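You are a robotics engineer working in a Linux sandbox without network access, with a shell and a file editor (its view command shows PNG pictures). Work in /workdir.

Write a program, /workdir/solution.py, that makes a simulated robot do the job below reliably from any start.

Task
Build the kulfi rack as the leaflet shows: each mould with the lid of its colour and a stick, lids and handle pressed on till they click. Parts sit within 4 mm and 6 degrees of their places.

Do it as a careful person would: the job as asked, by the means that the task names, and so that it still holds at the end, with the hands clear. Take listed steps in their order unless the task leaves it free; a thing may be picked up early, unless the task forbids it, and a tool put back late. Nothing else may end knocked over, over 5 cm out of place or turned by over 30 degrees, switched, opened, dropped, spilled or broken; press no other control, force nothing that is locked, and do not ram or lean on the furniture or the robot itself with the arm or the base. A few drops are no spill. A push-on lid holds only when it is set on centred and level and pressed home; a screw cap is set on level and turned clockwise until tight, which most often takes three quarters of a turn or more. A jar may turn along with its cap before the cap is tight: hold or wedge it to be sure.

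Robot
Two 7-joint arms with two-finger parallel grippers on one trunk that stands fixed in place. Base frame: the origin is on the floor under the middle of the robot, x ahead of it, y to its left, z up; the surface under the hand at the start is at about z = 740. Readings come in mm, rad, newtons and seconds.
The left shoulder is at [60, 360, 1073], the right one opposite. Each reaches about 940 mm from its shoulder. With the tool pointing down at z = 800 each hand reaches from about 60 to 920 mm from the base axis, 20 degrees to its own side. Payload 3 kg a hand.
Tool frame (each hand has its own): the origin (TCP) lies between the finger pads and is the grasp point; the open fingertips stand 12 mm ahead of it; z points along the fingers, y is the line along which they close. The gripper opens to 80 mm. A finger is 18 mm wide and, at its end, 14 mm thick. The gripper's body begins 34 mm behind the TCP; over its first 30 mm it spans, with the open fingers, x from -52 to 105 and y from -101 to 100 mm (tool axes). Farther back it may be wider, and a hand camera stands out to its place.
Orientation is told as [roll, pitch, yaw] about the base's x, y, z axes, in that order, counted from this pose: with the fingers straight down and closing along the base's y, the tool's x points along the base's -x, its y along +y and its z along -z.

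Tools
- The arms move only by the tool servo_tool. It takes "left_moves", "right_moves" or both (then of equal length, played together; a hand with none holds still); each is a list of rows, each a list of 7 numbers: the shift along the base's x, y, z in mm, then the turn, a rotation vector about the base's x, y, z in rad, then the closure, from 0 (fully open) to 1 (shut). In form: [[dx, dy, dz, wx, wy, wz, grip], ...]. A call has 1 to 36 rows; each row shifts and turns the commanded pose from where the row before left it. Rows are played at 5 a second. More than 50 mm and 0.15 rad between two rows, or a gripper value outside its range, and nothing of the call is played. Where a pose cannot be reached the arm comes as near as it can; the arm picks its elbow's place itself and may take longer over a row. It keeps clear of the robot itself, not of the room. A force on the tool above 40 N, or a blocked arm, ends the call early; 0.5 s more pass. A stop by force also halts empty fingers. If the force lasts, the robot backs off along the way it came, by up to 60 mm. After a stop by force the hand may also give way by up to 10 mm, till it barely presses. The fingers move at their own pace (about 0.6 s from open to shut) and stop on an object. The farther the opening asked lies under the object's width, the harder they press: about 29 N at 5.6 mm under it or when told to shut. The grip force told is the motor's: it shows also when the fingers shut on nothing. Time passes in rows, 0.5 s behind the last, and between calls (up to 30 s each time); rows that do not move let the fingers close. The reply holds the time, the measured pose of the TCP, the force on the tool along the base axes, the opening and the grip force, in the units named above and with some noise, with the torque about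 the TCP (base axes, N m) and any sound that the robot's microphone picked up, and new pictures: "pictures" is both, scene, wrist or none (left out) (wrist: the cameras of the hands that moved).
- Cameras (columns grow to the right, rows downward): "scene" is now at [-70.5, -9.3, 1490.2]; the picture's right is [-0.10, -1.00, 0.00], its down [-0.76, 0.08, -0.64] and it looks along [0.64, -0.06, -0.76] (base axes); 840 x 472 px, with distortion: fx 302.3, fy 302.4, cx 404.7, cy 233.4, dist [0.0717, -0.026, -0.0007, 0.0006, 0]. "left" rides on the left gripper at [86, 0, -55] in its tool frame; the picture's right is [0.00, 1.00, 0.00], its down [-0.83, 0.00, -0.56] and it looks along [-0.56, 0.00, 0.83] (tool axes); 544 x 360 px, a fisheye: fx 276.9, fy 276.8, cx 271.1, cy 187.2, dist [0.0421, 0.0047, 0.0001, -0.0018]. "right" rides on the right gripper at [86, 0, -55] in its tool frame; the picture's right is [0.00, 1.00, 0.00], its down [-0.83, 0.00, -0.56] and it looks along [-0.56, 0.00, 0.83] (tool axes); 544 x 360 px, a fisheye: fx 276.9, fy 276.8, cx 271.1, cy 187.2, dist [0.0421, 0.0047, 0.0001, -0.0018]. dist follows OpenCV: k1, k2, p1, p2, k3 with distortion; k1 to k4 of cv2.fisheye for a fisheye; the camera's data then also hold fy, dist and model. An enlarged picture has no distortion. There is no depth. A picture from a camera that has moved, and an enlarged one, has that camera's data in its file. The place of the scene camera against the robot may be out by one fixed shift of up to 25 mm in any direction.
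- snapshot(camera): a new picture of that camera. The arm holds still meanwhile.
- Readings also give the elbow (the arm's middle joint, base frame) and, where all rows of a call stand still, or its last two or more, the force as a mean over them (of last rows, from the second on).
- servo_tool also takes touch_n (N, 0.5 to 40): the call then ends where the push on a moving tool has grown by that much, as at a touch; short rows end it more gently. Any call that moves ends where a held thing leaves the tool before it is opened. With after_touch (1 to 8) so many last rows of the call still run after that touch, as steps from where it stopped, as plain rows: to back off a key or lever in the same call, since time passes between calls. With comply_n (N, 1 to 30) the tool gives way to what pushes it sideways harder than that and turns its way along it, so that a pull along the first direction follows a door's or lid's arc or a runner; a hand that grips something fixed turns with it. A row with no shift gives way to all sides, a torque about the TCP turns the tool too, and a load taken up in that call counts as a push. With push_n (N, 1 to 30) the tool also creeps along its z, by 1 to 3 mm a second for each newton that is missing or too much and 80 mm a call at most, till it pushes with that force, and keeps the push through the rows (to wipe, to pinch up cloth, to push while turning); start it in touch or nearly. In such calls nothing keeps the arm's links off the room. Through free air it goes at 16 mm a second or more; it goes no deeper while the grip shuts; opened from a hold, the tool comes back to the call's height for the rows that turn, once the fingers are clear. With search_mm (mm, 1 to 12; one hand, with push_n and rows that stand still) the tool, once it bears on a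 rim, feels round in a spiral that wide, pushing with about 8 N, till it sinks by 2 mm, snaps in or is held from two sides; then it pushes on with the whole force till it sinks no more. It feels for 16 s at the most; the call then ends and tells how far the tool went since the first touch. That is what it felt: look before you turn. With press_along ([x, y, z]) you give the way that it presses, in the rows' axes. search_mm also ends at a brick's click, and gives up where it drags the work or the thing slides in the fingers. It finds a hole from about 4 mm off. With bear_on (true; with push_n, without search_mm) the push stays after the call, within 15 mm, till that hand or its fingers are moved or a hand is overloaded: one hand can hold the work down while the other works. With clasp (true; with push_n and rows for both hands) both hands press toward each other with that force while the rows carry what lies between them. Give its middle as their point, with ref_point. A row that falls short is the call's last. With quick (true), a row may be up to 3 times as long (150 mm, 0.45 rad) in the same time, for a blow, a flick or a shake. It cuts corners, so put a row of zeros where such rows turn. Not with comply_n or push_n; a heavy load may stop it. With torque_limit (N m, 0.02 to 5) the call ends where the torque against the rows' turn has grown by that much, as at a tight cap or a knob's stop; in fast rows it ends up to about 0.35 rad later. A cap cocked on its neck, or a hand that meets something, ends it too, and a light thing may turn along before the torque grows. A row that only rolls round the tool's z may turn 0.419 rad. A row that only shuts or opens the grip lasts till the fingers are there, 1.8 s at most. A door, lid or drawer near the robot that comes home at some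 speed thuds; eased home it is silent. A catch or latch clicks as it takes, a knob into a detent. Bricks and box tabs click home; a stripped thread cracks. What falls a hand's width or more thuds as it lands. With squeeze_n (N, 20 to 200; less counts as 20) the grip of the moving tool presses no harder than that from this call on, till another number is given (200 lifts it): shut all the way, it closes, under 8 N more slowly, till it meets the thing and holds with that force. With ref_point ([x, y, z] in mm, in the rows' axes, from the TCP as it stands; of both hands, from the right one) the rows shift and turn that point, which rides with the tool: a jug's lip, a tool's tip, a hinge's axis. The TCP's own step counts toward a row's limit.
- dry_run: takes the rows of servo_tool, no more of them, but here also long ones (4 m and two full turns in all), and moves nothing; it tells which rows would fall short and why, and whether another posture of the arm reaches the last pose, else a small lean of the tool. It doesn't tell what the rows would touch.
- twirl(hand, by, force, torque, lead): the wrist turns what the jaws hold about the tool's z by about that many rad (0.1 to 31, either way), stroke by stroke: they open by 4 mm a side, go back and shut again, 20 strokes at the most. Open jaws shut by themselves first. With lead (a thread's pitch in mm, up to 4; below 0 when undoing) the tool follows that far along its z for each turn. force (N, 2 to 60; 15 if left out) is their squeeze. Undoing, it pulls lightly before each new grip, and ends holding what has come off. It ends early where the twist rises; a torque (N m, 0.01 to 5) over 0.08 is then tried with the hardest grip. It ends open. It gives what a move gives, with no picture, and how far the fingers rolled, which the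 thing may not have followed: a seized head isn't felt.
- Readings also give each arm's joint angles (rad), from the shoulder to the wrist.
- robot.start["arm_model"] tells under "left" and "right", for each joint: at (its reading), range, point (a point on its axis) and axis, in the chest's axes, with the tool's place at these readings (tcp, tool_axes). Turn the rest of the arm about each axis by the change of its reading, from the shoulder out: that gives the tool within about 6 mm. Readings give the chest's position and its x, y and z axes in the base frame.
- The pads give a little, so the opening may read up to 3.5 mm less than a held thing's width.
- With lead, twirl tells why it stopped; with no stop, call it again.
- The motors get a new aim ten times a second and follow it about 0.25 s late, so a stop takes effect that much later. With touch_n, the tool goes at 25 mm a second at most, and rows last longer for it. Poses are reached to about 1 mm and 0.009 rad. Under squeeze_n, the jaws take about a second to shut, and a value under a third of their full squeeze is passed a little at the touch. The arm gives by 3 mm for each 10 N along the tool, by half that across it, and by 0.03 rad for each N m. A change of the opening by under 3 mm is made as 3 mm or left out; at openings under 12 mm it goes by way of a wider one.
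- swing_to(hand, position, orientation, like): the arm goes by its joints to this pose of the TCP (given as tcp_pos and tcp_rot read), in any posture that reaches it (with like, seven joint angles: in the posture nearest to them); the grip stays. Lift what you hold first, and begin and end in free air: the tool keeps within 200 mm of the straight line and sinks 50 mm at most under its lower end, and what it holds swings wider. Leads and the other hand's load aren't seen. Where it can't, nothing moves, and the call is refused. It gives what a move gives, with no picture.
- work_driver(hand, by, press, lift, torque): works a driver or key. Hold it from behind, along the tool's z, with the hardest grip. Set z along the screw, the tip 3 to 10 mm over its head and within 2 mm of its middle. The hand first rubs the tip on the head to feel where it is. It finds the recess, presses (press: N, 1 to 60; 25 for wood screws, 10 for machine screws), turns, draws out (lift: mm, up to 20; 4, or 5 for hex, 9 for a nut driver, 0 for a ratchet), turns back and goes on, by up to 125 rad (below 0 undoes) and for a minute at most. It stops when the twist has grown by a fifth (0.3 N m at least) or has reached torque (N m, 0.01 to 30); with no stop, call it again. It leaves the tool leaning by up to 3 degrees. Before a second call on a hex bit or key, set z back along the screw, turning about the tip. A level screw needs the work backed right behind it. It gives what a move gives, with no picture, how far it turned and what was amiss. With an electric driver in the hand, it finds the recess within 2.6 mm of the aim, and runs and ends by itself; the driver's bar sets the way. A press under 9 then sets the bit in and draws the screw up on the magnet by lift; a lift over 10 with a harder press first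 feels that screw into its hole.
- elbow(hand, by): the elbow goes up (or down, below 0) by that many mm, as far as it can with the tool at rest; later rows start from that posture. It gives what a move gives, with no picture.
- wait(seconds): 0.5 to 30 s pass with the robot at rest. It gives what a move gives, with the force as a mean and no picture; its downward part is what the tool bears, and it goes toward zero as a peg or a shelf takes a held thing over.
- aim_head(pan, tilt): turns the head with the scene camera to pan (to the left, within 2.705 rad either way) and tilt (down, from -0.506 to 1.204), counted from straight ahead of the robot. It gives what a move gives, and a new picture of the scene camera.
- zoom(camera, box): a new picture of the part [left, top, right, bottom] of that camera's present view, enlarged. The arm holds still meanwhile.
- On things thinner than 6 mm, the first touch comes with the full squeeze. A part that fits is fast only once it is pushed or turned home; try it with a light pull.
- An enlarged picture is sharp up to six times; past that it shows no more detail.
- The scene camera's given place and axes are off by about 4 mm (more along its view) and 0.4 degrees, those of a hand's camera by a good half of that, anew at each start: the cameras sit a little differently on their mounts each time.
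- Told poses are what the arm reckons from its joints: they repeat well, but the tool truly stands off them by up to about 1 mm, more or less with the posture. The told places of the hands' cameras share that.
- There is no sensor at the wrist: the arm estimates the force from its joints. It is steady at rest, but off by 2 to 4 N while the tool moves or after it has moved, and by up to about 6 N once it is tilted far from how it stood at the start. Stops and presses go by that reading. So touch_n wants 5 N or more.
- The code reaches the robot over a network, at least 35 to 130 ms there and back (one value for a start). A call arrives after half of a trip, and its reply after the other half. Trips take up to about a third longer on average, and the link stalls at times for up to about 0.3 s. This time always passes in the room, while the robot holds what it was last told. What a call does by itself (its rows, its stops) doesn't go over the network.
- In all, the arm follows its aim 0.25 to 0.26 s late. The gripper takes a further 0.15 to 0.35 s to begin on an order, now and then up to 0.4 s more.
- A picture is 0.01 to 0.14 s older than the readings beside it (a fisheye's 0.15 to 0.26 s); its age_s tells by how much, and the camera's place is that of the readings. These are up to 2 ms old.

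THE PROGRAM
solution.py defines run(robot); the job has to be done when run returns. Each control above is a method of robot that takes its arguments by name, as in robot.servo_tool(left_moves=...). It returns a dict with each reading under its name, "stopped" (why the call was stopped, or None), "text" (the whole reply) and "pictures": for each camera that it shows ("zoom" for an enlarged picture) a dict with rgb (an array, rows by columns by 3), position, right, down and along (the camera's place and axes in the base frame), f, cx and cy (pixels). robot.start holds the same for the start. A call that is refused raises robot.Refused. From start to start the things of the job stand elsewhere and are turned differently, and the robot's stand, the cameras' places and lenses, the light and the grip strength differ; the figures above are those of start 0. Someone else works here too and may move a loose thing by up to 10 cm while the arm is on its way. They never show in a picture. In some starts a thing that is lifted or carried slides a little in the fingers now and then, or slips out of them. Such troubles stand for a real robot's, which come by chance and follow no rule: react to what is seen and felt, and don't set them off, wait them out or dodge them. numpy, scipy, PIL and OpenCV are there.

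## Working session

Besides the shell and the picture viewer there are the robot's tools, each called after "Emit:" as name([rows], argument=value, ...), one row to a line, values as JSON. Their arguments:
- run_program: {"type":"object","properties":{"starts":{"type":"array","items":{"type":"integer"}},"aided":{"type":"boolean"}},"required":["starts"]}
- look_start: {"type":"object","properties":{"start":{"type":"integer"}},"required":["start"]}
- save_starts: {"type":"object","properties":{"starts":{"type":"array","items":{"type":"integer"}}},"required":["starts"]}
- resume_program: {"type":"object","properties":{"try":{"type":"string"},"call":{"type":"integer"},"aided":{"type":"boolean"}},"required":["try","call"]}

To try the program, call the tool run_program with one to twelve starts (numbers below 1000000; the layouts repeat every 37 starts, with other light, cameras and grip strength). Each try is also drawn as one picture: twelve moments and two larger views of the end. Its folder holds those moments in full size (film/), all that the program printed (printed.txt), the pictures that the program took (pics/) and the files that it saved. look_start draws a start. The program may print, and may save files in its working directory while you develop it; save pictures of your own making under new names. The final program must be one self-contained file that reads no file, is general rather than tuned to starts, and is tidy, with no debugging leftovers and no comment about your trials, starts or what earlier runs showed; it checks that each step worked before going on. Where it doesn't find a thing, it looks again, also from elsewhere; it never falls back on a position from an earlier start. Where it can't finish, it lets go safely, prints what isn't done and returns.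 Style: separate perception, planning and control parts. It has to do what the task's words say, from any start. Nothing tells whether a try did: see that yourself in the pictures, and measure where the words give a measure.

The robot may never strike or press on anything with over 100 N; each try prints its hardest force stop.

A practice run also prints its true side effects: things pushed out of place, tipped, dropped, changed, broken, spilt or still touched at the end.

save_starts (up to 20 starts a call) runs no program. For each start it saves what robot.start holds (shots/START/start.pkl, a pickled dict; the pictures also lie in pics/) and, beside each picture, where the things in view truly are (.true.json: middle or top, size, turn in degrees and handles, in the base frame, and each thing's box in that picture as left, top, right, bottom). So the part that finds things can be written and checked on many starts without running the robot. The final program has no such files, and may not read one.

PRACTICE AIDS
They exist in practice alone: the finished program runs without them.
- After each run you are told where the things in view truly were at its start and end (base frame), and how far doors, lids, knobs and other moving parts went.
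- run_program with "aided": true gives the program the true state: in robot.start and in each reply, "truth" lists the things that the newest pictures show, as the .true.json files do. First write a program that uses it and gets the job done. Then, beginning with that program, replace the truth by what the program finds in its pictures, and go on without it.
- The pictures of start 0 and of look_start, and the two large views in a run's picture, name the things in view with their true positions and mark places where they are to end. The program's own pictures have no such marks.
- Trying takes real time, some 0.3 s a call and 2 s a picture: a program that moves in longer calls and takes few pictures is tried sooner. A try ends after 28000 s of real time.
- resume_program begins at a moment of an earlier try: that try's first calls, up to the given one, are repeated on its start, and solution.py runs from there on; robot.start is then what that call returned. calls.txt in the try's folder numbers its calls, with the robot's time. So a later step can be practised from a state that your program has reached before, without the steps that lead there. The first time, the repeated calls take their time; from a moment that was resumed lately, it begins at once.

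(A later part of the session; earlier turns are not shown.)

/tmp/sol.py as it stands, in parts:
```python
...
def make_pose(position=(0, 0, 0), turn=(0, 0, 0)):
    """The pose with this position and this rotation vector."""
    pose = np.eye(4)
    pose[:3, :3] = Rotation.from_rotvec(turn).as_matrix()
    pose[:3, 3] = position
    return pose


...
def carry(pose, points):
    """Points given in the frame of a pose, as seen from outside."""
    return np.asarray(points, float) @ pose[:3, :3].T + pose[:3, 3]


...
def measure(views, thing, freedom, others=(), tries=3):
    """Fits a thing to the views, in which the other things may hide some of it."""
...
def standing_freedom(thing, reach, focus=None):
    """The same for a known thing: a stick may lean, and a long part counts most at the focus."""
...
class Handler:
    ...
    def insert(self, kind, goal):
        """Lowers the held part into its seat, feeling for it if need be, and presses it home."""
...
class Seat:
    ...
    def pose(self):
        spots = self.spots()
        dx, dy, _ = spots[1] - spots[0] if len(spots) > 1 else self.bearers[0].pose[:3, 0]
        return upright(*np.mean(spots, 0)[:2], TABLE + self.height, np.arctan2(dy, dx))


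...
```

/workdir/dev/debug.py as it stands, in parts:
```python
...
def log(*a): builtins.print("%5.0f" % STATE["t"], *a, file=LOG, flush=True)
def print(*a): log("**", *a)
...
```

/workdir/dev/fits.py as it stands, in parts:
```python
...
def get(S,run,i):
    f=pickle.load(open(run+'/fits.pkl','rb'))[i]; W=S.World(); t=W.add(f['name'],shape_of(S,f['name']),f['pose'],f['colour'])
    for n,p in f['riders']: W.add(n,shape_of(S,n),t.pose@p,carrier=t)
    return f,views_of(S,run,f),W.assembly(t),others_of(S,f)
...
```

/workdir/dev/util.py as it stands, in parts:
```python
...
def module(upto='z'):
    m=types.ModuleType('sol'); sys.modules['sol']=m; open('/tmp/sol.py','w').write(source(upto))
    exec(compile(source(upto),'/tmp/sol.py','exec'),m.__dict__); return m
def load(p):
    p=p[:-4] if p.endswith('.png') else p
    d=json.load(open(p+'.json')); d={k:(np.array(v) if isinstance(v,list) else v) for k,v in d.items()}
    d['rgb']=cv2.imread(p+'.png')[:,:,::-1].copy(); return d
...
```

```bash
cd /workdir; sed -n 120,414p src/a_geometry.py
```

```text
            cosine = (r0 + (r1 - r0) * (eye[2] - z0) / (z1 - z0)) / distance
            if abs(cosine) < 0.95:
                for a in bearing + np.array([-1, 1]) * np.arccos(cosine):
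                    c, s = np.cos(a), np.sin(a)
                    found.append(segment((r0 * c, r0 * s, z0), (r1 * c, r1 * s, z1), spacing))
        return found

    def contains(self, points):
        radius, z = np.hypot(points[..., 0], points[..., 1]), points[..., 2]
        within = (z > self.wall[0, 0] + 0.1) & (z < self.wall[-1, 0] - 0.1)
        within &= radius < np.interp(z, *self.wall.T) - 0.1
        if self.bore is not None:
            within &= radius > np.interp(z, *self.bore.T) + 0.1
        return within

    def balls(self):
        low, high = self.wall[0, 0], self.wall[-1, 0]
        levels = np.linspace(low + 1, high - 1, int((high - low) / 9) + 2)
        found = []
        for z, r in zip(levels, np.interp(levels, *self.wall.T)):
            if r < 5:
                found.append([[0, 0, z, r]])
            else:
                ring = circle(r - 1, z, 9)[0][::1 if r > 10 else 2]
                found.append(np.c_[ring, np.ones(len(ring))])
        return np.vstack(found)


class Plate:
    """A flat box from z = 0 up. Holes are (x, radius) along its middle line."""

    def __init__(self, size, corner=0, holes=(), at=(0, 0, 0), turn=(0, 0, 0), underside=True):
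        self.half, self.top = np.array(size[:2]) / 2, size[2]
        self.levels = (0, self.top) if underside else (self.top,)
        self.corner, self.holes, self.pose = corner, holes, make_pose(at, turn)

    def curves(self, eye, spacing):
        (a, b), c = self.half, self.corner
        found = []
        for z in self.levels:
            found += [circle(r, z, spacing, (x, 0)) for x, r in self.holes]
            for s in (-1, 1):
                found.append(segment((c - a, s * b, z), (a - c, s * b, z), 2 * spacing))
                found.append(segment((s * a, c - b, z), (s * a, b - c, z), spacing))
        return found

    def contains(self, points):
        x, y, z = np.moveaxis(points, -1, 0)
        within = (abs(x) < self.half[0] - 0.1) & (abs(y) < self.half[1] - 0.1)
        within &= (z > 0.1) & (z < self.top - 0.1)
        for centre, radius in self.holes:
            within &= np.hypot(x - centre, y) > radius + 0.1
        return within

    def balls(self):
        spacing = np.clip(self.half[1] / 8, 9, 30)
        x, y = np.meshgrid(*[np.linspace(-h, h, int(2 * h / spacing) + 2) for h in self.half])
        top = np.c_[x.ravel(), y.ravel(), np.full(x.size, self.top - 0.5)]
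        return np.c_[top, np.full(x.size, 0.5)][self.contains(top * (0.99, 0.99, 1))]


class Shape:
    """A part made of solids. Its edges are sampled at the given spacing.

    The marks are points in it that show a paint (none: the part's own colour) from any side.
    """

    def __init__(self, solids, spacing, marks=(), paint=""):
        self.solids, self.spacing, self.marks, self.paint = solids, spacing, marks, paint
        clouds = [(solid.pose, solid.balls()) for solid in solids]
        self.balls = np.vstack([np.c_[carry(pose, b[:, :3]), b[:, 3]] for pose, b in clouds])
        self.middle = (self.balls[:, :3].min(0) + self.balls[:, :3].max(0)) / 2
        self.radius = np.linalg.norm(self.balls[:, :3] - self.middle, axis=1).max() + 5
        self.round = len(solids) == 1 and isinstance(solids[0], Lathe)

    def edges(self, eye):
        """Points and tangents of the edges as seen from the eye, hidden ones included."""
        points, tangents = [], []
        for solid in self.solids:
            for along, tangent in solid.curves(inside_frame(solid.pose, eye), self.spacing):
                points.append(carry(solid.pose, along))
                tangents.append(tangent @ solid.pose[:3, :3].T)
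        return np.vstack(points), np.vstack(tangents)

    def contains(self, points):
        return np.any([s.contains(inside_frame(s.pose, points)) for s in self.solids], axis=0)


PIN_PLACES = (-122.0, 122.0)
MOULD_PLACES = {"orange": -81.0, "green": -27.0, "pink": 27.0, "purple": 81.0}
POST_STANDS = spread((-36, 36), [0], [8])
STICK_STANDS = spread((-54, -18, 18, 54), [40], [8])
DECK_STAND, HANDLE_STAND = (0, 0, 20), (0, 45.5, 9)
BAR_HEIGHT = 103.5
LEAFLET_FACE = make_pose((0, 0, 4.5), (-30 * DEG, 0, 0))    # its lower edge and its lean

BASE = Shape(
    [Plate((275.7, 83.8, 9), corner=14, at=(0, 0, 0.8))]
    + [Lathe([(10, 11), (26.2, 11)], [(26.2, 11), (26.2, 7.8), (24.5, 6.4)], at=(x, 0, 0),
             bore=[(24.5, 6.4), (26.2, 7.8)]) for x in PIN_PLACES], 2.5,
    spread((-100, 0, 100), (-30, 30), [6]), "pale")
POST = Shape([Lathe([(0, 4.8), (1.5, 6), (17, 6), (17.01, 8.9), (48.2, 8.9), (48.21, 4), (64, 4),
                     (68, 1.5)], [(1.2, 5.7), (17, 8.9), (48.2, 8.9)])], 1.5,
             spread((-4, 4), (-4, 4), (26, 35, 44)), "black")
DECK = Shape([Plate((272.3, 54, 4.7), at=(0, 0, 0.3), holes=[(x, 4.8) for x in PIN_PLACES]
                    + [(x, 19.5) for x in MOULD_PLACES.values()])], 3,
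             spread((-108, -54, 0, 54, 108), (-19, 19), [3]), "pale")
MOULD = Shape([Lathe(
    [(0, 14.2), (58.2, 18.9), (58.3, 19.55), (75.1, 21), (75.2, 20.3), (85.2, 21.05)],
    [(0.7, 14.25), (58.3, 19.55), (75.1, 21), (85.2, 21.05), (85.2, 20.15), (77.7, 20.1)],
    bore=[(77.2, -1), (77.3, 20.15), (85.2, 20.15)])], 2.5, circle(15, 68, 9)[0])
LID = Shape([Lathe([(0, 24), (11, 24), (11.01, 7.5), (19, 7.5)],
                   [(0, 24), (11, 24), (19, 7.5), (17, 3)], bore=[(17, 3), (19, 5)])], 2,
            circle(17, 5, 9)[0])
STICK_WALL = [(0, 1.6), (1.5, 2.5), (123.5, 2.5), (125, 1.6)]
STICK = Shape([Lathe(STICK_WALL, STICK_WALL)], 6, spread([0], [0], range(8, 120, 10)), "straw")
HANDLE = Shape(
    [Lathe([(0, 8.9), (22, 8.9), (22.01, 3), (92, 3)], [(0, 8.9), (22, 8.9)], at=(x, 0, 0))
     for x in PIN_PLACES]
    + [Lathe([(0, 7.8), (42, 7.8), (45, 5.8), (45.01, 3), (115, 3)], [(45, 5.8), (45, 3.05)],
             at=(0, 0, BAR_HEIGHT), turn=(0, side * np.pi / 2, 0)) for side in (-1, 1)], 2.5,
    np.vstack([spread((-36, -12, 12, 36), [0], [BAR_HEIGHT]), spread(PIN_PLACES, [0], (7, 15))]),
    "red")
HOLDER = Shape(
    [Plate((150, 76, 8), corner=8, at=(0, 19, 0))]
    + [Lathe([(0, 8), (35, 8)], [(35, 8)], at=stand) for stand in STICK_STANDS]
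    + [Lathe([(0, 10), (10, 10)], [(10, 10)], at=stand) for stand in POST_STANDS], 3)
TRAY = Shape(
    [Plate((278, 90, 8), corner=6, at=(0, 18, 0))]
    + [Plate((8, 58, 12), at=(x, 1, 8)) for x in (-54, 54)]
    + [Lathe([(8, 4), (21, 4)], [(21, 4)], at=(x, HANDLE_STAND[1], 0)) for x in PIN_PLACES], 3)
LEAFLET = Shape([Plate((420, 300, 8), at=carry(LEAFLET_FACE, (0, 8, 150)), turn=(60 * DEG, 0, 0),
                       underside=False)], 8)
LEAFLET_PROP = Shape([Plate((420, 265, 2), at=(0, 170, 131), turn=(-1.43, 0, 0))], 50)


@dataclass(eq=False)
class Thing:
    """Something on the table, with the pose where it was last seen.

    The carrier is the thing that it sits in. If it is missing, lost_at tells where to look first.
    """
    name: str
    shape: Shape
    pose: np.ndarray
    colour: str = ""
    carrier: "Thing" = None
    lost_at: np.ndarray = None

    @property
    def middle(self):
        return carry(self.pose, self.shape.middle)

    @property
    def points(self):
        return carry(self.pose, self.shape.balls[:, :3])

    @property
    def lost(self):
        return self.lost_at is not None or (self.carrier is not None and self.carrier.lost)

    @property
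    def is_loose(self):
        """Whether it stands by itself and belongs to what may be moved."""
        return self.carrier is None and self.shape not in (TRAY, LEAFLET, LEAFLET_PROP)

    def miss(self):
        """Takes note that it is not where it was; what it sits in may have been moved."""
        for thing in filter(None, (self, self.carrier)):
            thing.lost_at = thing.middle

    def is_at(self, pose):
        """Whether this pose is its own, as nearly as a picture tells."""
        off = carry(pose, self.shape.middle) - self.middle
        axes = abs(dot(pose[:3, :3].T, self.pose[:3, :3].T))[[2] if self.shape.round else [0, 2]]
        return np.hypot(*off[:2]) < 7.5 and abs(off[2]) < 4.5 and axes.min() > np.cos(6 * DEG)

    def balls(self):
        return np.c_[self.points, self.shape.balls[:, 3]]

    def contains(self, points):
        near = np.linalg.norm(points - self.middle, axis=-1) < self.shape.radius
        near[near] = self.shape.contains(inside_frame(self.pose, points[near]))
        return near


class World:
    """The things on the table, the part of it that belongs to the job, and the wall behind it.

    The wall's pose has its z pointing into the room.
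    """

    def __init__(self):
        self.things = []
        self.borders = None
        self.wall = make_pose((0, 0, -1000))

    def add(self, *fields, **more):
        self.things.append(Thing(*fields, **more))
        return self.things[-1]

    def all_of(self, shape, colour=""):
        return [thing for thing in self.things if thing.shape is shape and thing.colour == colour]

    def others(self, *left_out):
        return [thing for thing in self.things if thing not in left_out]

    def riders(self, carrier):
        return [thing for thing in self.things if thing.carrier is carrier]

    def blockers(self, *left_out):
        """The things that may hide something from a camera."""
        return [thing for thing in self.others(*left_out)
                if not thing.lost and thing.shape is not LEAFLET_PROP]

    def loose_near(self, places, *left_out):
        return [thing for thing in self.others(*left_out) if thing.is_loose
                and np.linalg.norm((thing.middle - places)[:, :2], axis=1).min() < 110]

    def assembly(self, carrier):
        """A thing and all that sits in it, as one thing."""
        if not self.riders(carrier):
            return carrier
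        solids = list(carrier.shape.solids)
        for rider in self.riders(carrier):
            for solid in map(copy.copy, rider.shape.solids if rider.lost_at is None else ()):
                solid.pose = np.linalg.inv(carrier.pose) @ rider.pose @ solid.pose
                solids.append(solid)
        shape = carrier.shape
        return replace(carrier, shape=Shape(solids, shape.spacing, shape.marks, shape.paint))

    def move(self, thing, pose):
        """Takes note of where a thing was seen; what sits in it goes along."""
        for rider in self.riders(thing):
            rider.pose = pose @ np.linalg.inv(thing.pose) @ rider.pose
        thing.pose, thing.lost_at = pose, None

    def shift(self, by):
        for thing in self.things:
            thing.pose = shifted(thing.pose, by)
        self.borders[:, 2] -= self.borders[:, :2] @ by[:2]
        self.wall = shifted(self.wall, by)

    def mark_out(self):
        """Takes the ground that the job's things stand on as the place where it may work."""
        points = np.vstack([thing.points for thing in self.blockers()])
        self.borders = ConvexHull(points[points[:, 2] < TABLE + 30, :2]).equations

    def overhang(self, points):
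        """How far each point lies outside that place."""
        return (points[..., :2] @ self.borders[:, :2].T + self.borders[:, 2]).max(-1)

    def grid(self, centre, spacing):
        """Points all over that place and round it, the nearest to the centre first."""
        steps = spacing * np.arange(-5, 6)
        points = spread(steps, steps, [0]) + centre
        points = points[self.overhang(points) < 0.7 * spacing]
        return points[np.argsort(np.linalg.norm(points - centre, axis=1))]


# The hand as boxes in the tool frame, each given by two corners.
HAND_BODY = np.array([
    [(-22, -102, -104), (22, 102, -35)], [(-32, -50, -104), (32, 50, -60)],
    [(-53, -18, -86), (-20, 18, -44)], [(20, -18, -90), (111, 18, -46)],
    [(-30, -88, -145), (30, 88, -104)], [(-48, -48, -290), (48, 48, -104)]], float)


def finger_boxes(gap):
    inner = gap / 2
    one = np.array([[(-9, inner, -8), (9, inner + 15, 12)],
                    [(-10, inner + 1, -36), (10, inner + 26, -8)]])
    other = one.copy()
    other[:, :, 1] = -one[:, ::-1, 1]
    return np.vstack([one, other])


def box_distance(boxes, points):
    """Distance of each point from the nearest box; below zero inside."""
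    over = abs(points[..., None, :] - boxes.mean(1)) - (boxes[:, 1] - boxes[:, 0]) / 2
    return (np.linalg.norm(np.maximum(over, 0), axis=-1) + np.minimum(over.max(-1), 0)).min(-1)


@dataclass
class Fingers:
    """The fingers of a hand, as something that hides parts from a camera."""
    pose: np.ndarray
    gap: float

    def contains(self, points):
        near = np.linalg.norm(points - self.pose[:3, 3], axis=-1) < 80
        local = inside_frame(self.pose, points[near])
        near[near] = box_distance(finger_boxes(self.gap), local) < 0
        return near
```

```bash
cd /workdir; sed -n 150,305p src/b_fit.py; cat dev/debug.py dev/fits.py dev/ed.py dev/ev.sh
```

```text
    step = offsets[1] - offsets[0]
    image = view.smooth(0.8 if step < 0.9 else 1.5)
    beside = normals[:, ::-1] * (1, -1)
    profiles = 0
    for side in (-1.5, 0, 1.5):
        grid = (pixels + side * beside)[:, None] + offsets[:, None] * normals[:, None]
        profiles += cv2.remap(image, grid.astype(np.float32), None, cv2.INTER_CUBIC,
                              borderMode=cv2.BORDER_REPLICATE) / 3
    slope = np.linalg.norm(np.gradient(profiles, step, axis=1), axis=2)
    before, here, after = slope[:, :-2], slope[:, 1:-1], slope[:, 2:]
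    merit = ((here >= before) & (here > after)) * np.sqrt(here)
    merit *= np.exp(-(offsets[1:-1] / span) ** 2)
    best = np.arange(len(points)), merit.argmax(1)
    bend = np.minimum(before[best] - 2 * here[best] + after[best], -1e-6)
    offset = offsets[1:-1][best[1]] + step * np.clip((before[best] - after[best]) / bend / 2, -1, 1)
    weights = (merit[best] > 0) * here[best] ** 2 / (here[best] ** 2 + 3.5 ** 2)
    return Matches(view, points, normals, pixels + offset[:, None] * normals, weights, scale)


def solve(residuals, sigmas, start, tolerance):
    """The parameters that make the residuals small, outliers aside, and stay near zero."""
    sigmas = np.asarray(sigmas, float)

    def robust(scaled):
        misses, weights = residuals(scaled * sigmas)
        damped = misses / np.sqrt(1 + (misses / tolerance) ** 2)
        return np.r_[weights * damped / 0.7, scaled]

    return least_squares(robust, start / sigmas, method="lm", max_nfev=120).x * sigmas


@dataclass
class Freedom:
    """How a thing may lie off its assumed pose: shifts along and turns about a frame's axes.

    The whole of each range is searched; each sigma tells how far off it is expected to be.
    """
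    frame: np.ndarray
    ranges: tuple
    sigmas: tuple

    def move(self, pose, by):
        return self.frame @ make_pose(by[:3], by[3:]) @ np.linalg.inv(self.frame) @ pose


@dataclass
class Fit:
    """A pose for a thing. The quality is the share of its edges that were found there.

    The extent tells how much of the pictures these edges take up.
    """
    pose: np.ndarray
    quality: float = 0.0
    extent: float = 0.0

    @property
    def support(self):
        """How much more edge it explains than chance would."""
        return (self.quality - 0.25) * self.extent


def edge_evidence(view, world, normals, step):
    """For each of many placings of the edge points, the evidence for them in a view."""
    shrink = max(1, round(0.7 * step * float(view.scale(world[len(world) // 2, 0]))))
    maps = view.evidence(shrink)
    cells = np.rint((view.project(world) + 0.5) / shrink - 0.5).astype(int)
    cells = np.clip(cells, 0, (maps.shape[2] - 1, maps.shape[1] - 1))
    facing = np.rint(np.arctan2(normals[:, 1], normals[:, 0]) / np.pi * DIRECTIONS).astype(int)
    return maps[facing % DIRECTIONS, cells[..., 1], cells[..., 0]]


def scan(views, thing, freedom, edges, count):
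    """Tries the whole range of the freedom coarsely; gives the best few offsets, and the step."""
    to_frame = np.linalg.inv(freedom.frame) @ thing.pose
    local = carry(to_frame, np.vstack([points for points, _ in edges]))
    ranges = np.array(freedom.ranges, float)
    levers = np.r_[1, 1, 1, [np.linalg.norm(np.cross(a, local), axis=1).mean() for a in np.eye(3)]]
    step = max(0.8, 1 / min(float(view.scale(thing.middle)) for view in views))
    while np.prod(2 * np.ceil(ranges * levers / step) + 1) > 16000:
        step *= 1.15
    counts = np.ceil(ranges * levers / step).astype(int)
    axes = [np.linspace(-r, r, 2 * n + 1) for r, n in zip(ranges, counts)]
    offsets = np.stack(np.meshgrid(*axes, indexing="ij"), -1).reshape(-1, 6)
    turns = Rotation.from_rotvec(offsets[:, 3:]).as_matrix().transpose(0, 2, 1)
    some, evidence = slice(None, None, max(1, len(local) // 130)), []
    for view, (points, normals) in zip(views, edges):
        if len(points):
            moved = carry(to_frame, points[some]) @ turns + offsets[:, None, :3]
            evidence.append(edge_evidence(view, carry(freedom.frame, moved), normals[some], step))
    score = np.hstack(evidence).mean(1) - 0.01 * ((offsets / freedom.sigmas) ** 2).sum(1)
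    grid = score.reshape(2 * counts + 1)
    peaks = np.flatnonzero(grid == ndimage.maximum_filter(grid, np.where(counts > 0, 5, 1)))
    return offsets[peaks[np.argsort(-score[peaks])[:count]]], step


def refine(views, thing, freedom, others, offset, step):
    """Draws a thing onto the edges near it; gives its offset and the fit."""
    for turn, reach in enumerate((2 * step, 1.4 * step, step, 0.6, 0.5)):
        pose = freedom.move(thing.pose, offset)
        if turn % 2 == 0:
            edges = [visible_edges(view, replace(thing, pose=pose), others) for view in views]
        matches = [match_edges(view, pose, points, normals, reach)
                   for view, (points, normals) in zip(views, edges) if len(points) > 5]
        if not matches:
            return offset, Fit(pose)
        weights = np.concatenate([match.weights for match in matches])
        tolerance = max(0.5 * reach, 0.7 / np.median(matches[0].scale))

        def residuals(by):
            moved = freedom.move(thing.pose, by)
            return np.concatenate([match.misses(moved) for match in matches]), weights

        offset = solve(residuals, freedom.sigmas, offset, tolerance)
    quality = np.mean(weights * np.exp(-0.5 * (residuals(offset)[0] / tolerance) ** 2))
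    extent = sum(match.extent(thing.shape.spacing) for match in matches)
    return offset, Fit(freedom.move(thing.pose, offset), quality, extent)


def measure(views, thing, freedom, others=(), tries=3):
    """Fits a thing to the views, in which the other things may hide some of it."""
    edges = [visible_edges(view, thing, others) for view in views]
    if max(len(points) for points, _ in edges) < 12:
        return Fit(thing.pose)
    starts, step = scan(views, thing, freedom, edges, tries)
    offsets, fits = zip(*[refine(views, thing, freedom, others, start, step)
                          for start in (np.zeros(6), *starts)])
    doubts = 0.01 * np.sum((np.array(offsets) / freedom.sigmas) ** 2, axis=1)
    supports = np.array([fit.support for fit in fits]) / max(1, *[fit.extent for fit in fits])
    return fits[np.argmax(supports - doubts)]


def calibrate(sightings, level):
    """The camera correction that makes all sightings of the deck agree, and the deck's pose.

    Each sighting is a view and the deck's pose as measured in it. The deck lies at that level.
    """
    ends = np.array([(x, 0, 5) for x in PIN_PLACES])
    seen = [inside_frame(view.pose, carry(pose, ends)) for view, pose in sightings]
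    first = sightings[0][1]

    def unpack(p):
        return (make_pose(p[:3], p[3:6]),
                upright(first[0, 3] + p[6], first[1, 3] + p[7], level, yaw_of(first) + p[8]))

    def residuals(p):
        correction, pose = unpack(p)
        misses = [carry(view.told @ correction, points) - carry(pose, ends)
                  for (view, _), points in zip(sightings, seen)]
        return np.ravel(misses), 1.4

    offset = np.zeros(9)
    for tolerance in (20.0, 1.5):
        offset = solve(residuals, (2, 2, 4, 0.004, 0.004, 0.004, 30, 30, 1), offset, tolerance)
    return unpack(offset)




# ---- practice logging (never part of the final program)
import builtins, json, os, pickle, time, traceback
np.set_printoptions(precision=1, suppress=True, linewidth=200)
LOG = open("log.txt", "w"); STATE = {"t": 0, "n": 0, "truth": [], "pic": 0}
def log(*a): builtins.print("%5.0f" % STATE["t"], *a, file=LOG, flush=True)
def print(*a): log("**", *a)
JOINTS = []
class Spy:
    def __init__(s, r): s.r = r; s.start = r.start; s.Refused = r.Refused
    def __getattr__(s, name):
        def call(**k):
            out = getattr(s.r, name)(**k); STATE["n"] += 1; STATE["t"] = out.get("time_s") or STATE["t"]
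            if out.get("pictures"):
                T = out.get("truth") or []; STATE["truth"] = T["things"] if isinstance(T, dict) else T
                for p in out["pictures"].values(): p["_truth"] = STATE["truth"]; p["_call"] = STATE["n"]
            extra = [l for l in out["text"].split("\n") if not l.startswith(("left_", "right_", "time_s", "chest", "head pan", "pictures", "truth", "left joints", "right joints"))]
            extra = [l.replace("the force on the tool changed by as much as was asked", "TOUCH").split("; the commanded pose")[0] for l in extra if not l.startswith("stops so far")]
            if name == "servo_tool":
                h = "left" if "left_moves" in k else "right"; JOINTS.append((STATE["n"], h, out[h + "_tcp_pos"], out[h + "_tcp_rot"], out[h + "_joint angles"], out[h + "_elbow"], out[h + "_wrist_torque"], out[h + "_finger_force"]))
                log("   #%d" % STATE["n"], h[0], len(k[h + "_moves"]), {a: b for a, b in k.items() if "moves" not in a} or "", np.array(out[h + "_tcp_pos"]), np.degrees(out[h + "_tcp_rot"]), "F", np.array(out[h + "_wrist_force"]), "gap", out[h + "_finger_gap"], *extra)
            elif name not in ("zoom", "snapshot") and "every row is in reach" not in out["text"]: log("   #%d" % STATE["n"], name, *extra)
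            return out
        return call
FITS = []
_measure = measure
def measure(views, thing, freedom, others=(), tries=3):
    fit = _measure(views, thing, freedom, others, tries)
    new = replace(thing, pose=fit.pose); key = thing.name.split()[-1]
    T = [t for t in views[0].picture.get("_truth", []) if t["name"].endswith(key) and thing.colour in t["name"]]
    mid = carry(fit.pose, (0, 0, {"post": 34, "deck": 2.5, "mould": 42.5, "lid": 9.5, "stick": 62.5, "base": 13}.get(key, 0)))
    t = min(T, key=lambda t: np.linalg.norm(t["centre"] - mid)) if T else None
    who = traceback.extract_stack()[-2].name
    log(" fit%d" % len(FITS), who, thing.name, "q%.2f" % fit.quality, "d", new.middle - thing.middle, "lean %.1f" % (lean_of(fit.pose) / DEG), "dyaw %.1f" % (wrap(yaw_of(fit.pose) - yaw_of(thing.pose)) / DEG), *(("ERR", mid - t["centre"], "tilt", t["tilt"]) if t else ()))
    FITS.append(dict(name=thing.name, colour=thing.colour, calls=[v.picture["_call"] for v in views], cams=[v.pose for v in views], positions=[np.array(v.picture["position"]) for v in views], fs=[v.picture["f"] for v in views], cxs=[(v.picture["cx"], v.picture["cy"]) for v in views], before=thing.pose, pose=fit.pose, q=fit.quality, freedom=(freedom.frame, freedom.ranges, freedom.sigmas), truth=t,
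                     others=[(o.name, o.pose) for o in others], fingers=[[(f.pose, f.gap) for f in v.fingers] for v in views],
                     riders=[(o.name, np.linalg.inv(o.carrier.pose) @ o.pose) for o in STATE["world"].things if o.carrier and o.carrier.name == thing.name and o.lost_at is None]))
    return fit
def wrap_method(cls, name, before=None, after=None):
    old = getattr(cls, name)
    def new(self, *a, **k):
        if before: before(self, *a, **k)
        out = old(self, *a, **k)
        if after: after(self, out, *a, **k)
        return out
    setattr(cls, name, new)
def tag(p): return "%s%+d%s:%.0f%s" % (p.side[0], round(np.degrees(np.arctan2(p.grip.pose[2, 0], -p.grip.pose[2, 2]))), "/" if p.pick.way[2] < 1 else "", p.cost, " ASIDE %s" % p.goal[:3, 3] if p.aside else "")
wrap_method(Builder, "build", before=lambda s: STATE.update(world=s.world, builder=s))
wrap_method(Builder, "transfer", before=lambda s, seat, p: log("STEP", seat.name, tag(p), p.thing.middle))
wrap_method(Builder, "rake_out", before=lambda s, t, p: log("** STEP RAKE", t.name, t.middle, tag(p)))
wrap_method(Handler, "hand_over", before=lambda s: log("** STEP HANDOVER"))
_series = Raking.series
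def series(self):
    for out in _series(self):
        log("SERIES", *["[c%.0f at %s way %s len %d lean %.0f -> %s]" % (k.cost, k.contact, k.way * 10, k.length, lean_of(k.rake) / DEG, k.after.middle) for k in out]); yield out
Raking.series = series
wrap_method(Observer, "locate", before=lambda s, t, e: log("** locate", t.name, t.lost_at), after=lambda s, out, t, e: log("** located", t.name, out, t.middle, "lean %.0f" % (lean_of(t.pose) / DEG)))
wrap_method(Observer, "calibrate", after=lambda s, out, side, deck: log("CAL", side, s.crew.arms[side].correction[:3, 3], Rotation.from_matrix(s.crew.arms[side].correction[:3, :3]).as_rotvec() / DEG, "head", s.head.shift))
wrap_method(Crew, "untwist", before=lambda s: log("** untwist", s.arm.side, np.degrees(s.arm.joints)))
_run = run
def run(robot):
    t0 = time.time()
    try: _run(Spy(robot))
    except Exception: log("** CRASH", traceback.format_exc()); builtins.print(traceback.format_exc()[-700:])
    pickle.dump(FITS, open("fits.pkl", "wb")); pickle.dump(JOINTS, open("joints.pkl", "wb")); log("real %.0f s" % (time.time() - t0)); LOG.close()
    builtins.print(*[l[:110] for l in open("log.txt").read().splitlines() if "**" in l][-6:], sep="\n")
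from util import *
import pickle, os
def shape_of(S,name):
    return dict(post=S.POST,deck=S.DECK,mould=S.MOULD,lid=S.LID,stick=S.STICK,base=S.BASE,handle=S.HANDLE,holder=S.HOLDER,leaflet=S.LEAFLET,prop=S.LEAFLET_PROP,tray=S.TRAY)[name.split()[-1]]
_idx={}
def views_of(S,run,f):
    if run not in _idx:
        _idx[run]=[(p,json.load(open(p))) for p in sorted(glob.glob(run+'/pics/*.json')) if 'true' not in p]
    out=[]
    for n,(pos,ff,cam) in enumerate(zip(f['positions'],f['fs'],f['cams'])):
        c=[(np.abs(np.array(d['position'])-pos).sum()+abs(d['f']-ff)+(abs(d['cx']-f['cxs'][n][0])+abs(d['cy']-f['cxs'][n][1])),p) for p,d in _idx[run]]
        c.sort(key=lambda a:a[0]); best=[p for e,p in c if e<c[0][0]+1e-6]
        v=S.View(load(best[min(n,len(best)-1)][:-5]),fingers=[S.Fingers(*x) for x in f['fingers'][n]]); v.pose=cam; out.append(v)
    return out
def others_of(S,f): return [S.Thing(n,shape_of(S,n),p) for n,p in f['others']]
def get(S,run,i):
    f=pickle.load(open(run+'/fits.pkl','rb'))[i]; W=S.World(); t=W.add(f['name'],shape_of(S,f['name']),f['pose'],f['colour'])
    for n,p in f['riders']: W.add(n,shape_of(S,n),t.pose@p,carrier=t)
    return f,views_of(S,run,f),W.assembly(t),others_of(S,f)
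if __name__=='__main__':
    S=module(); ims=[]
    for a in sys.argv[1:]:
        if 'start' in a: run='/workdir/runs/'+a; continue
        f,vs,t,o=get(S,run,int(a))
        for v in vs: ims.append(draw(S,v,[(t,o)],2,'%s %s %s q%.2f'%(run.split('start')[1],a,t.name,f['q']),crop=490))
    sheet(ims,3)
def sub(f,a,b):
    s=open(f).read(); assert s.count(a)==1,(f,a,s.count(a)); open(f,'w').write(s.replace(a,b))
A,B,C,D,E,F,G,H=['/workdir/src/'+n+'.py' for n in('a_geometry','b_fit','c_find','d_plan','e_control','f_watch','g_handle','h_job')]
#!/bin/bash
# events of a run
for d in /workdir/runs/$1_start${2:-*}; do echo "== ${d##*/} $(tail -1 $d/log.txt)"; grep -E "\*\*|SERIES" $d/log.txt | grep -vE "untwist|locate[d ]|slipped out" | sed 's/  */ /g; s/\*\* //' | cut -c1-${3:-130}; done
```

```bash
cd /workdir/dev; cat util.py | head -60; cat > /tmp/t70.py <<'E'
import sys; sys.path.insert(0,'/workdir/dev')
from fits import *
F=pickle.load(open('/workdir/runs/043_start33/fits.pkl','rb'))
for i in (179,182,200,202,203): print(F[i]['truth'], F[i]['pose'][:3,2])
E
python3 /tmp/t70.py
```

```text
import sys, json, glob, types, numpy as np, cv2
sys.path.insert(0,'/workdir')
def source(upto='z'):
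    return ''.join(open(f).read() for f in sorted(glob.glob('/workdir/src/*.py')) if f.split('/')[-1][0]<=upto)
def module(upto='z'):
    m=types.ModuleType('sol'); sys.modules['sol']=m; open('/tmp/sol.py','w').write(source(upto))
    exec(compile(source(upto),'/tmp/sol.py','exec'),m.__dict__); return m
def load(p):
    p=p[:-4] if p.endswith('.png') else p
    d=json.load(open(p+'.json')); d={k:(np.array(v) if isinstance(v,list) else v) for k,v in d.items()}
    d['rgb']=cv2.imread(p+'.png')[:,:,::-1].copy(); return d
def draw(S,view,items,k=1,text='',crop=False):
    """items: (thing, others)"""
    im=cv2.resize(view.rgb[:,:,::-1].astype(np.uint8),None,fx=k,fy=k,interpolation=cv2.INTER_CUBIC); allp=[]
    for t,o in items:
        P,n=S.visible_edges(view,t,o)
        uv=(view.project(S.carry(t.pose,P))+0.5)*k-0.5; allp.append(uv)
        for u in uv: cv2.circle(im,(int(round(u[0]*16)),int(round(u[1]*16))),14,(255,255,0),-1,cv2.LINE_AA,4)
    if crop and len(np.vstack(allp)):
        a=np.vstack(allp); c=(a.min(0)+a.max(0))/2; h=(a.max(0)-a.min(0)).max()/2+15
        im=cv2.getRectSubPix(im,(int(2*h),int(2*h)),tuple(map(float,c)))
    if crop: im=cv2.resize(im,(crop,crop),interpolation=cv2.INTER_AREA)
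    cv2.putText(im,text,(3,14),0,0.5,(0,0,0),3); cv2.putText(im,text,(3,14),0,0.5,(0,255,255),1)
    return im
def sheet(ims,cols,out='/tmp/m.png',w=None):
    if w: ims=[cv2.resize(i,(w,int(w*i.shape[0]/i.shape[1])),interpolation=cv2.INTER_AREA) for i in ims]
    h=max(i.shape[0] for i in ims); w=max(i.shape[1] for i in ims); rows=-(-len(ims)//cols)
    M=np.zeros((rows*h,cols*w,3),np.uint8)
    for n,i in enumerate(ims): M[n//cols*h:n//cols*h+i.shape[0],n%cols*w:n%cols*w+i.shape[1]]=i
    cv2.imwrite(out,M)
np.set_printoptions(precision=2,suppress=True,linewidth=170)
{'name': 'rack post', 'centre': [678.0, 113.0, 763.0], 'size': [18.0, 18.0, 68.0], 'yaw': 101.0, 'tilt': 74, 'foot_top_z': [742.0, 784.0]} [-0.9  -0.34  0.26]
{'name': 'rack post', 'centre': [678.0, 113.0, 763.0], 'size': [18.0, 18.0, 68.0], 'yaw': 101.0, 'tilt': 74, 'foot_top_z': [742.0, 784.0]} [-0.9  -0.34  0.26]
{'name': 'rack post', 'centre': [720.0, 126.0, 752.0], 'size': [18.0, 18.0, 68.0], 'yaw': -65.0, 'tilt': 103, 'foot_top_z': [732.0, 771.0]} [-0.95 -0.23  0.21]
{'name': 'rack post', 'centre': [720.0, 126.0, 752.0], 'size': [18.0, 18.0, 68.0], 'yaw': -65.0, 'tilt': 103, 'foot_top_z': [732.0, 771.0]} [-0.95 -0.23  0.21]
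{'name': 'rack post', 'centre': [659.0, 151.0, 825.0], 'size': [18.0, 18.0, 68.0], 'yaw': -88.0, 'tilt': 180, 'foot_top_z': [791.0, 859.0]} [-0.01  0.    1.  ]
```

```bash
cd /workdir; dev/ev.sh 043 "*" 110 | grep -E "==|closed to|DROPPED|RECOVERED|TAKE|not" | head -120
```

```text
== 043_start0   674 real 811 s
 190 DROPPED post [ 10 62 124]
 278 RECOVERED in 87 s
 305 DROPPED post [ 73 71 124]
 322 TAKE right post w68 r+0:52
 437 RECOVERED in 133 s
 468 DROPPED post [-75 79 124]
 517 RECOVERED in 50 s
 534 DROPPED post [102 35 124]
 553 TAKE right post w12 r+112:22
 666 RECOVERED in 132 s
== 043_start17   988 real 1272 s
 191 DROPPED post [-115 62 124]
 289 RECOVERED in 98 s
 328 DROPPED post [-25 87 124]
 363 TAKE right post w18 r+112:52
 470 RECOVERED in 142 s
 488 DROPPED post [ 28 101 134]
 546 TAKE left post w68 r+0:71
 554 left post: the post is not where it was
 579 TAKE left post w68 r+0:65
 735 RECOVERED in 247 s
 763 DROPPED post [-59 47 124]
 807 TAKE right post w68 l+0:70
 932 right post: the base is not where it was
 982 RECOVERED in 218 s
== 043_start19  1002 real 1284 s
 255 RECOVERED in 51 s
 339 RECOVERED in 54 s
 368 DROPPED post [-77 67 124]
 452 RECOVERED in 85 s
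 481 DROPPED post [-24 85 125]
 833 TAKE right post w68 r+0:72
 994 RECOVERED in 513 s
== 043_start2  1301 real 1482 s
 188 DROPPED post [ 79 62 124]
 260 RECOVERED in 72 s
 292 DROPPED post [-16 69 123]
 357 TAKE right post w12 l-98:17
 374 right post: the fingers closed to 7 mm, not on the post
 393 TAKE right post w12 l-112:19
 407 right post: the fingers closed to 7 mm, not on the post
 425 TAKE right post w12 l-98:25
 440 right post: the fingers closed to 6 mm, not on the post
 466 TAKE right post w12 r+112:25
 483 right post: the fingers closed to 7 mm, not on the post
 573 RECOVERED in 282 s
 598 DROPPED post [109 60 124]
 638 TAKE left post w12 r+98:25
 751 RECOVERED in 154 s
 780 DROPPED post [ 5 75 143]
 1157 TAKE right post w68 l+0:53
 1289 RECOVERED in 509 s
== 043_start24  1311 real 1650 s
 214 DROPPED post [ 55 70 123]
 332 RECOVERED in 117 s
 520 TAKE right post w68 l+0:65
 643 RECOVERED in 311 s
 661 DROPPED post [ 47 92 124]
 686 TAKE left post w12 r-84:14
 699 left post: the fingers closed to 7 mm, not on the post
 932 TAKE left post w68 l+0:70
 1033 RECOVERED in 372 s
 1058 DROPPED post [ 39 74 124]
 1194 TAKE right post w68 l+0:74
 1304 RECOVERED in 247 s
== 043_start33  1837 real 1939 s
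 204 DROPPED post [ 5 78 124]
 275 RECOVERED in 71 s
 343 TAKE right post w68 l+0:83 ASIDE [ 566.6 -218.9 740. ]
 492 RECOVERED in 203 s
 520 DROPPED post [-93 64 124]
 546 TAKE left post w18 r-70:52
 626 left post: the fingers closed to 16 mm, not on the post
 683 TAKE left post w18 l-42:55
 1352 left post: the post did not stay in its seat
 1377 left post: the fingers closed to 17 mm, not on the post
 1445 RECOVERED in 924 s
 1472 DROPPED post [112 71 123]
 1685 TAKE right post w68 l+0:72 ASIDE [ 565. -218.6 740. ]
 1830 RECOVERED in 358 s
== 043_start4  1104 real 1309 s
 315 RECOVERED in 114 s
 343 DROPPED post [-123 99 124]
 382 TAKE right post w68 r+0:84 ASIDE [668.2 153.9 740. ]
 576 RECOVERED in 233 s
 595 DROPPED post [-29 83 144]
 625 TAKE left post w12 l-98:28
 642 left post: the fingers closed to 6 mm, not on the post
 668 TAKE left post w12 r+84:36
 809 RECOVERED in 213 s
 837 DROPPED post [ 37 44 124]
 854 TAKE right post w18 r-98:63 ASIDE [668.5 154. 740. ]
 960 right post: the fingers closed to 17 mm, not on the post
 1028 TAKE right post w18 r-42:37
 1097 RECOVERED in 260 s
== 043_start9  2146 real 2351 s
 198 DROPPED post [ 84 57 143]
 288 RECOVERED in 90 s
 332 DROPPED post [-21 47 124]
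 365 TAKE right post w68 r+0:86 ASIDE [418.4 -15.7 740. ]
 571 RECOVERED in 238 s
 602 DROPPED post [101 43 124]
 1019 TAKE left post w18 r+84:51
 1158 RECOVERED in 557 s
 1187 DROPPED post [ 80 86 153]
```

```bash
cd /workdir/dev; cat > /tmp/t70.py <<'E'
import sys,re; sys.path.insert(0,'/workdir/dev')
from fits import *
from dataclasses import replace
S=module()
FLIP=S.make_pose((0,0,65.2),(np.pi,0,0))
for st in sys.argv[1:]:
    run='/workdir/runs/043_start'+st
    F=pickle.load(open(run+'/fits.pkl','rb'))
    for line in open(run+'/log.txt'):
        m=re.search(r' fit(\d+) (sight|confirm) post',line)
        if not m: continue
        i=int(m[1]); f=F[i]
        if abs(f['pose'][2,2])>0.7 or f['q']<0.4 or not f['truth']: continue
        if m[2]=='confirm' and f['freedom'][1][2]>0 and F[i-1]['q']>=f['q']-0.05: continue
        f,vs,t,o=get(S,run,i)
        a=S.measure(vs,t,S.standing_freedom(t,4),o)
        tf=replace(t,pose=t.pose@FLIP); b=S.measure(vs,tf,S.standing_freedom(tf,4),o)
        c=np.array(f['truth']['centre'])
        e=[(S.carry(x.pose,(0,0,34))-c)@x.pose[:3,2] for x in (a,b)]
        print(st,i,m[2][:4],len(vs),'q %.2f %.2f  sup %.0f %.0f ratio %.2f  along %.1f %.1f'%(a.quality,b.quality,a.support,b.support,b.support/a.support,*e), 'FLIPPED' if abs(e[0])>abs(e[1]) else '', flush=True)
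E
(python3 /tmp/t70.py 2 4 > /tmp/o1 &  python3 /tmp/t70.py 24 33 > /tmp/o2; wait); cat /tmp/o1 /tmp/o2
```

```text
2 141 conf 2 q 0.40 0.41  sup 17 17 ratio 1.00  along 6.7 -3.9 FLIPPED
2 158 conf 2 q 0.54 0.71  sup 36 57 ratio 1.60  along 4.3 -1.4 FLIPPED
2 162 sigh 1 q 0.61 0.74  sup 18 23 ratio 1.30  along 4.0 -1.2 FLIPPED
2 177 conf 2 q 0.53 0.72  sup 34 58 ratio 1.71  along 4.5 -1.7 FLIPPED
2 179 sigh 1 q 0.62 0.74  sup 17 20 ratio 1.16  along 4.2 -1.4 FLIPPED
2 194 conf 2 q 0.53 0.70  sup 34 56 ratio 1.64  along 3.7 -0.8 FLIPPED
2 196 sigh 1 q 0.60 0.75  sup 17 24 ratio 1.36  along 3.4 -0.5 FLIPPED
2 211 conf 2 q 0.54 0.73  sup 34 59 ratio 1.73  along 3.9 -1.0 FLIPPED
2 213 sigh 1 q 0.64 0.80  sup 26 36 ratio 1.39  along 3.2 -0.4 FLIPPED
2 229 conf 2 q 0.41 0.46  sup 21 27 ratio 1.29  along 4.2 -1.4 FLIPPED
2 231 conf 2 q 0.43 0.38  sup 21 15 ratio 0.75  along -1.8 4.6 
2 232 conf 2 q 0.68 0.54  sup 53 35 ratio 0.65  along 0.2 2.6 
2 233 sigh 1 q 0.80 0.63  sup 20 17 ratio 0.84  along -0.5 3.3 
2 253 conf 2 q 0.69 0.51  sup 57 35 ratio 0.61  along -0.0 2.8 
2 258 sigh 1 q 0.78 0.62  sup 35 23 ratio 0.66  along -0.9 3.7 
2 280 conf 2 q 0.48 0.43  sup 30 24 ratio 0.79  along -0.1 2.7 
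2 283 conf 2 q 0.59 0.76  sup 42 65 ratio 1.54  along 3.6 -0.8 FLIPPED
2 304 conf 2 q 0.70 0.58  sup 59 43 ratio 0.72  along -1.8 4.6 
2 323 conf 2 q 0.60 0.52  sup 47 36 ratio 0.76  along -1.2 4.0 
2 342 conf 2 q 0.43 0.67  sup 23 58 ratio 2.55  along 3.2 -0.4 FLIPPED
2 358 conf 2 q 0.40 0.57  sup 19 44 ratio 2.34  along 3.2 -0.6 FLIPPED
2 375 conf 2 q 0.70 0.56  sup 61 43 ratio 0.70  along -0.8 3.6 
2 382 sigh 1 q 0.79 0.57  sup 35 21 ratio 0.60  along 0.1 2.7 
4 145 conf 2 q 0.74 0.59  sup 66 44 ratio 0.66  along 0.4 2.4 
4 150 sigh 1 q 0.68 0.53  sup 28 18 ratio 0.64  along -0.2 2.6 
4 177 conf 2 q 0.59 0.74  sup 45 65 ratio 1.44  along 3.0 -0.2 FLIPPED
4 179 sigh 1 q 0.74 0.87  sup 26 33 ratio 1.28  along 2.9 -0.1 FLIPPED
4 188 conf 2 q 0.73 0.60  sup 62 45 ratio 0.72  along -0.4 3.2 
4 189 sigh 1 q 0.70 0.52  sup 29 17 ratio 0.58  along -0.9 3.8 
4 211 conf 2 q 0.70 0.54  sup 60 38 ratio 0.64  along -1.1 4.0 
4 214 sigh 1 q 0.73 0.66  sup 27 23 ratio 0.87  along -0.5 3.3 
4 231 conf 2 q 0.71 0.56  sup 62 41 ratio 0.67  along -0.1 2.9 
4 235 sigh 1 q 0.71 0.56  sup 33 22 ratio 0.68  along -0.4 3.2 
24 121 conf 2 q 0.55 0.64  sup 41 50 ratio 1.23  along 3.5 -0.7 FLIPPED
24 146 conf 2 q 0.61 0.54  sup 49 41 ratio 0.84  along -1.1 3.9 
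24 159 conf 2 q 0.59 0.52  sup 47 38 ratio 0.82  along -0.3 3.1 
24 165 sigh 1 q 0.79 0.59  sup 36 23 ratio 0.64  along 0.9 1.8 
24 187 conf 2 q 0.56 0.69  sup 40 60 ratio 1.50  along 2.5 0.3 FLIPPED
24 191 sigh 1 q 0.65 0.83  sup 23 35 ratio 1.51  along 2.1 0.8 FLIPPED
24 206 conf 2 q 0.68 0.56  sup 59 41 ratio 0.69  along 0.2 2.6 
24 224 conf 2 q 0.67 0.57  sup 60 44 ratio 0.74  along -0.6 3.5 
24 236 conf 2 q 0.48 0.59  sup 31 48 ratio 1.56  along 3.3 -0.4 FLIPPED
24 239 conf 2 q 0.66 0.55  sup 58 41 ratio 0.70  along -0.4 3.2 
24 245 sigh 1 q 0.81 0.60  sup 36 23 ratio 0.63  along -1.5 4.3 
24 266 conf 2 q 0.53 0.48  sup 38 30 ratio 0.80  along -0.2 3.0 
24 281 conf 2 q 0.66 0.55  sup 58 41 ratio 0.72  along -0.3 3.1 
24 287 sigh 1 q 0.82 0.61  sup 37 23 ratio 0.63  along -1.2 3.9 
33 125 conf 2 q 0.71 0.57  sup 61 42 ratio 0.70  along -0.7 3.5 
33 136 sigh 1 q 0.76 0.57  sup 33 21 ratio 0.63  along -0.2 2.9 
33 151 conf 2 q 0.68 0.54  sup 57 39 ratio 0.68  along -0.8 3.6 
33 153 sigh 1 q 0.81 0.59  sup 37 22 ratio 0.60  along -0.9 3.5 
33 179 conf 2 q 0.77 0.63  sup 69 50 ratio 0.72  along -0.7 3.5 
33 182 sigh 1 q 0.74 0.59  sup 31 23 ratio 0.74  along -0.3 2.9 
33 200 conf 2 q 0.53 0.69  sup 36 55 ratio 1.51  along 2.3 0.5 FLIPPED
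33 202 sigh 1 q 0.55 0.71  sup 21 31 ratio 1.52  along 3.2 -0.4 FLIPPED
33 705 conf 2 q 0.61 0.50  sup 47 34 ratio 0.73  along -0.8 3.6 
33 726 conf 2 q 0.58 0.49  sup 45 35 ratio 0.77  along -1.0 3.8 
33 746 conf 2 q 0.53 0.42  sup 39 24 ratio 0.63  along -0.1 2.9 
33 747 conf 2 q 0.59 0.47  sup 46 31 ratio 0.66  along -0.1 2.9 
33 752 sigh 1 q 0.71 0.51  sup 30 17 ratio 0.57  along -0.3 3.2 
```

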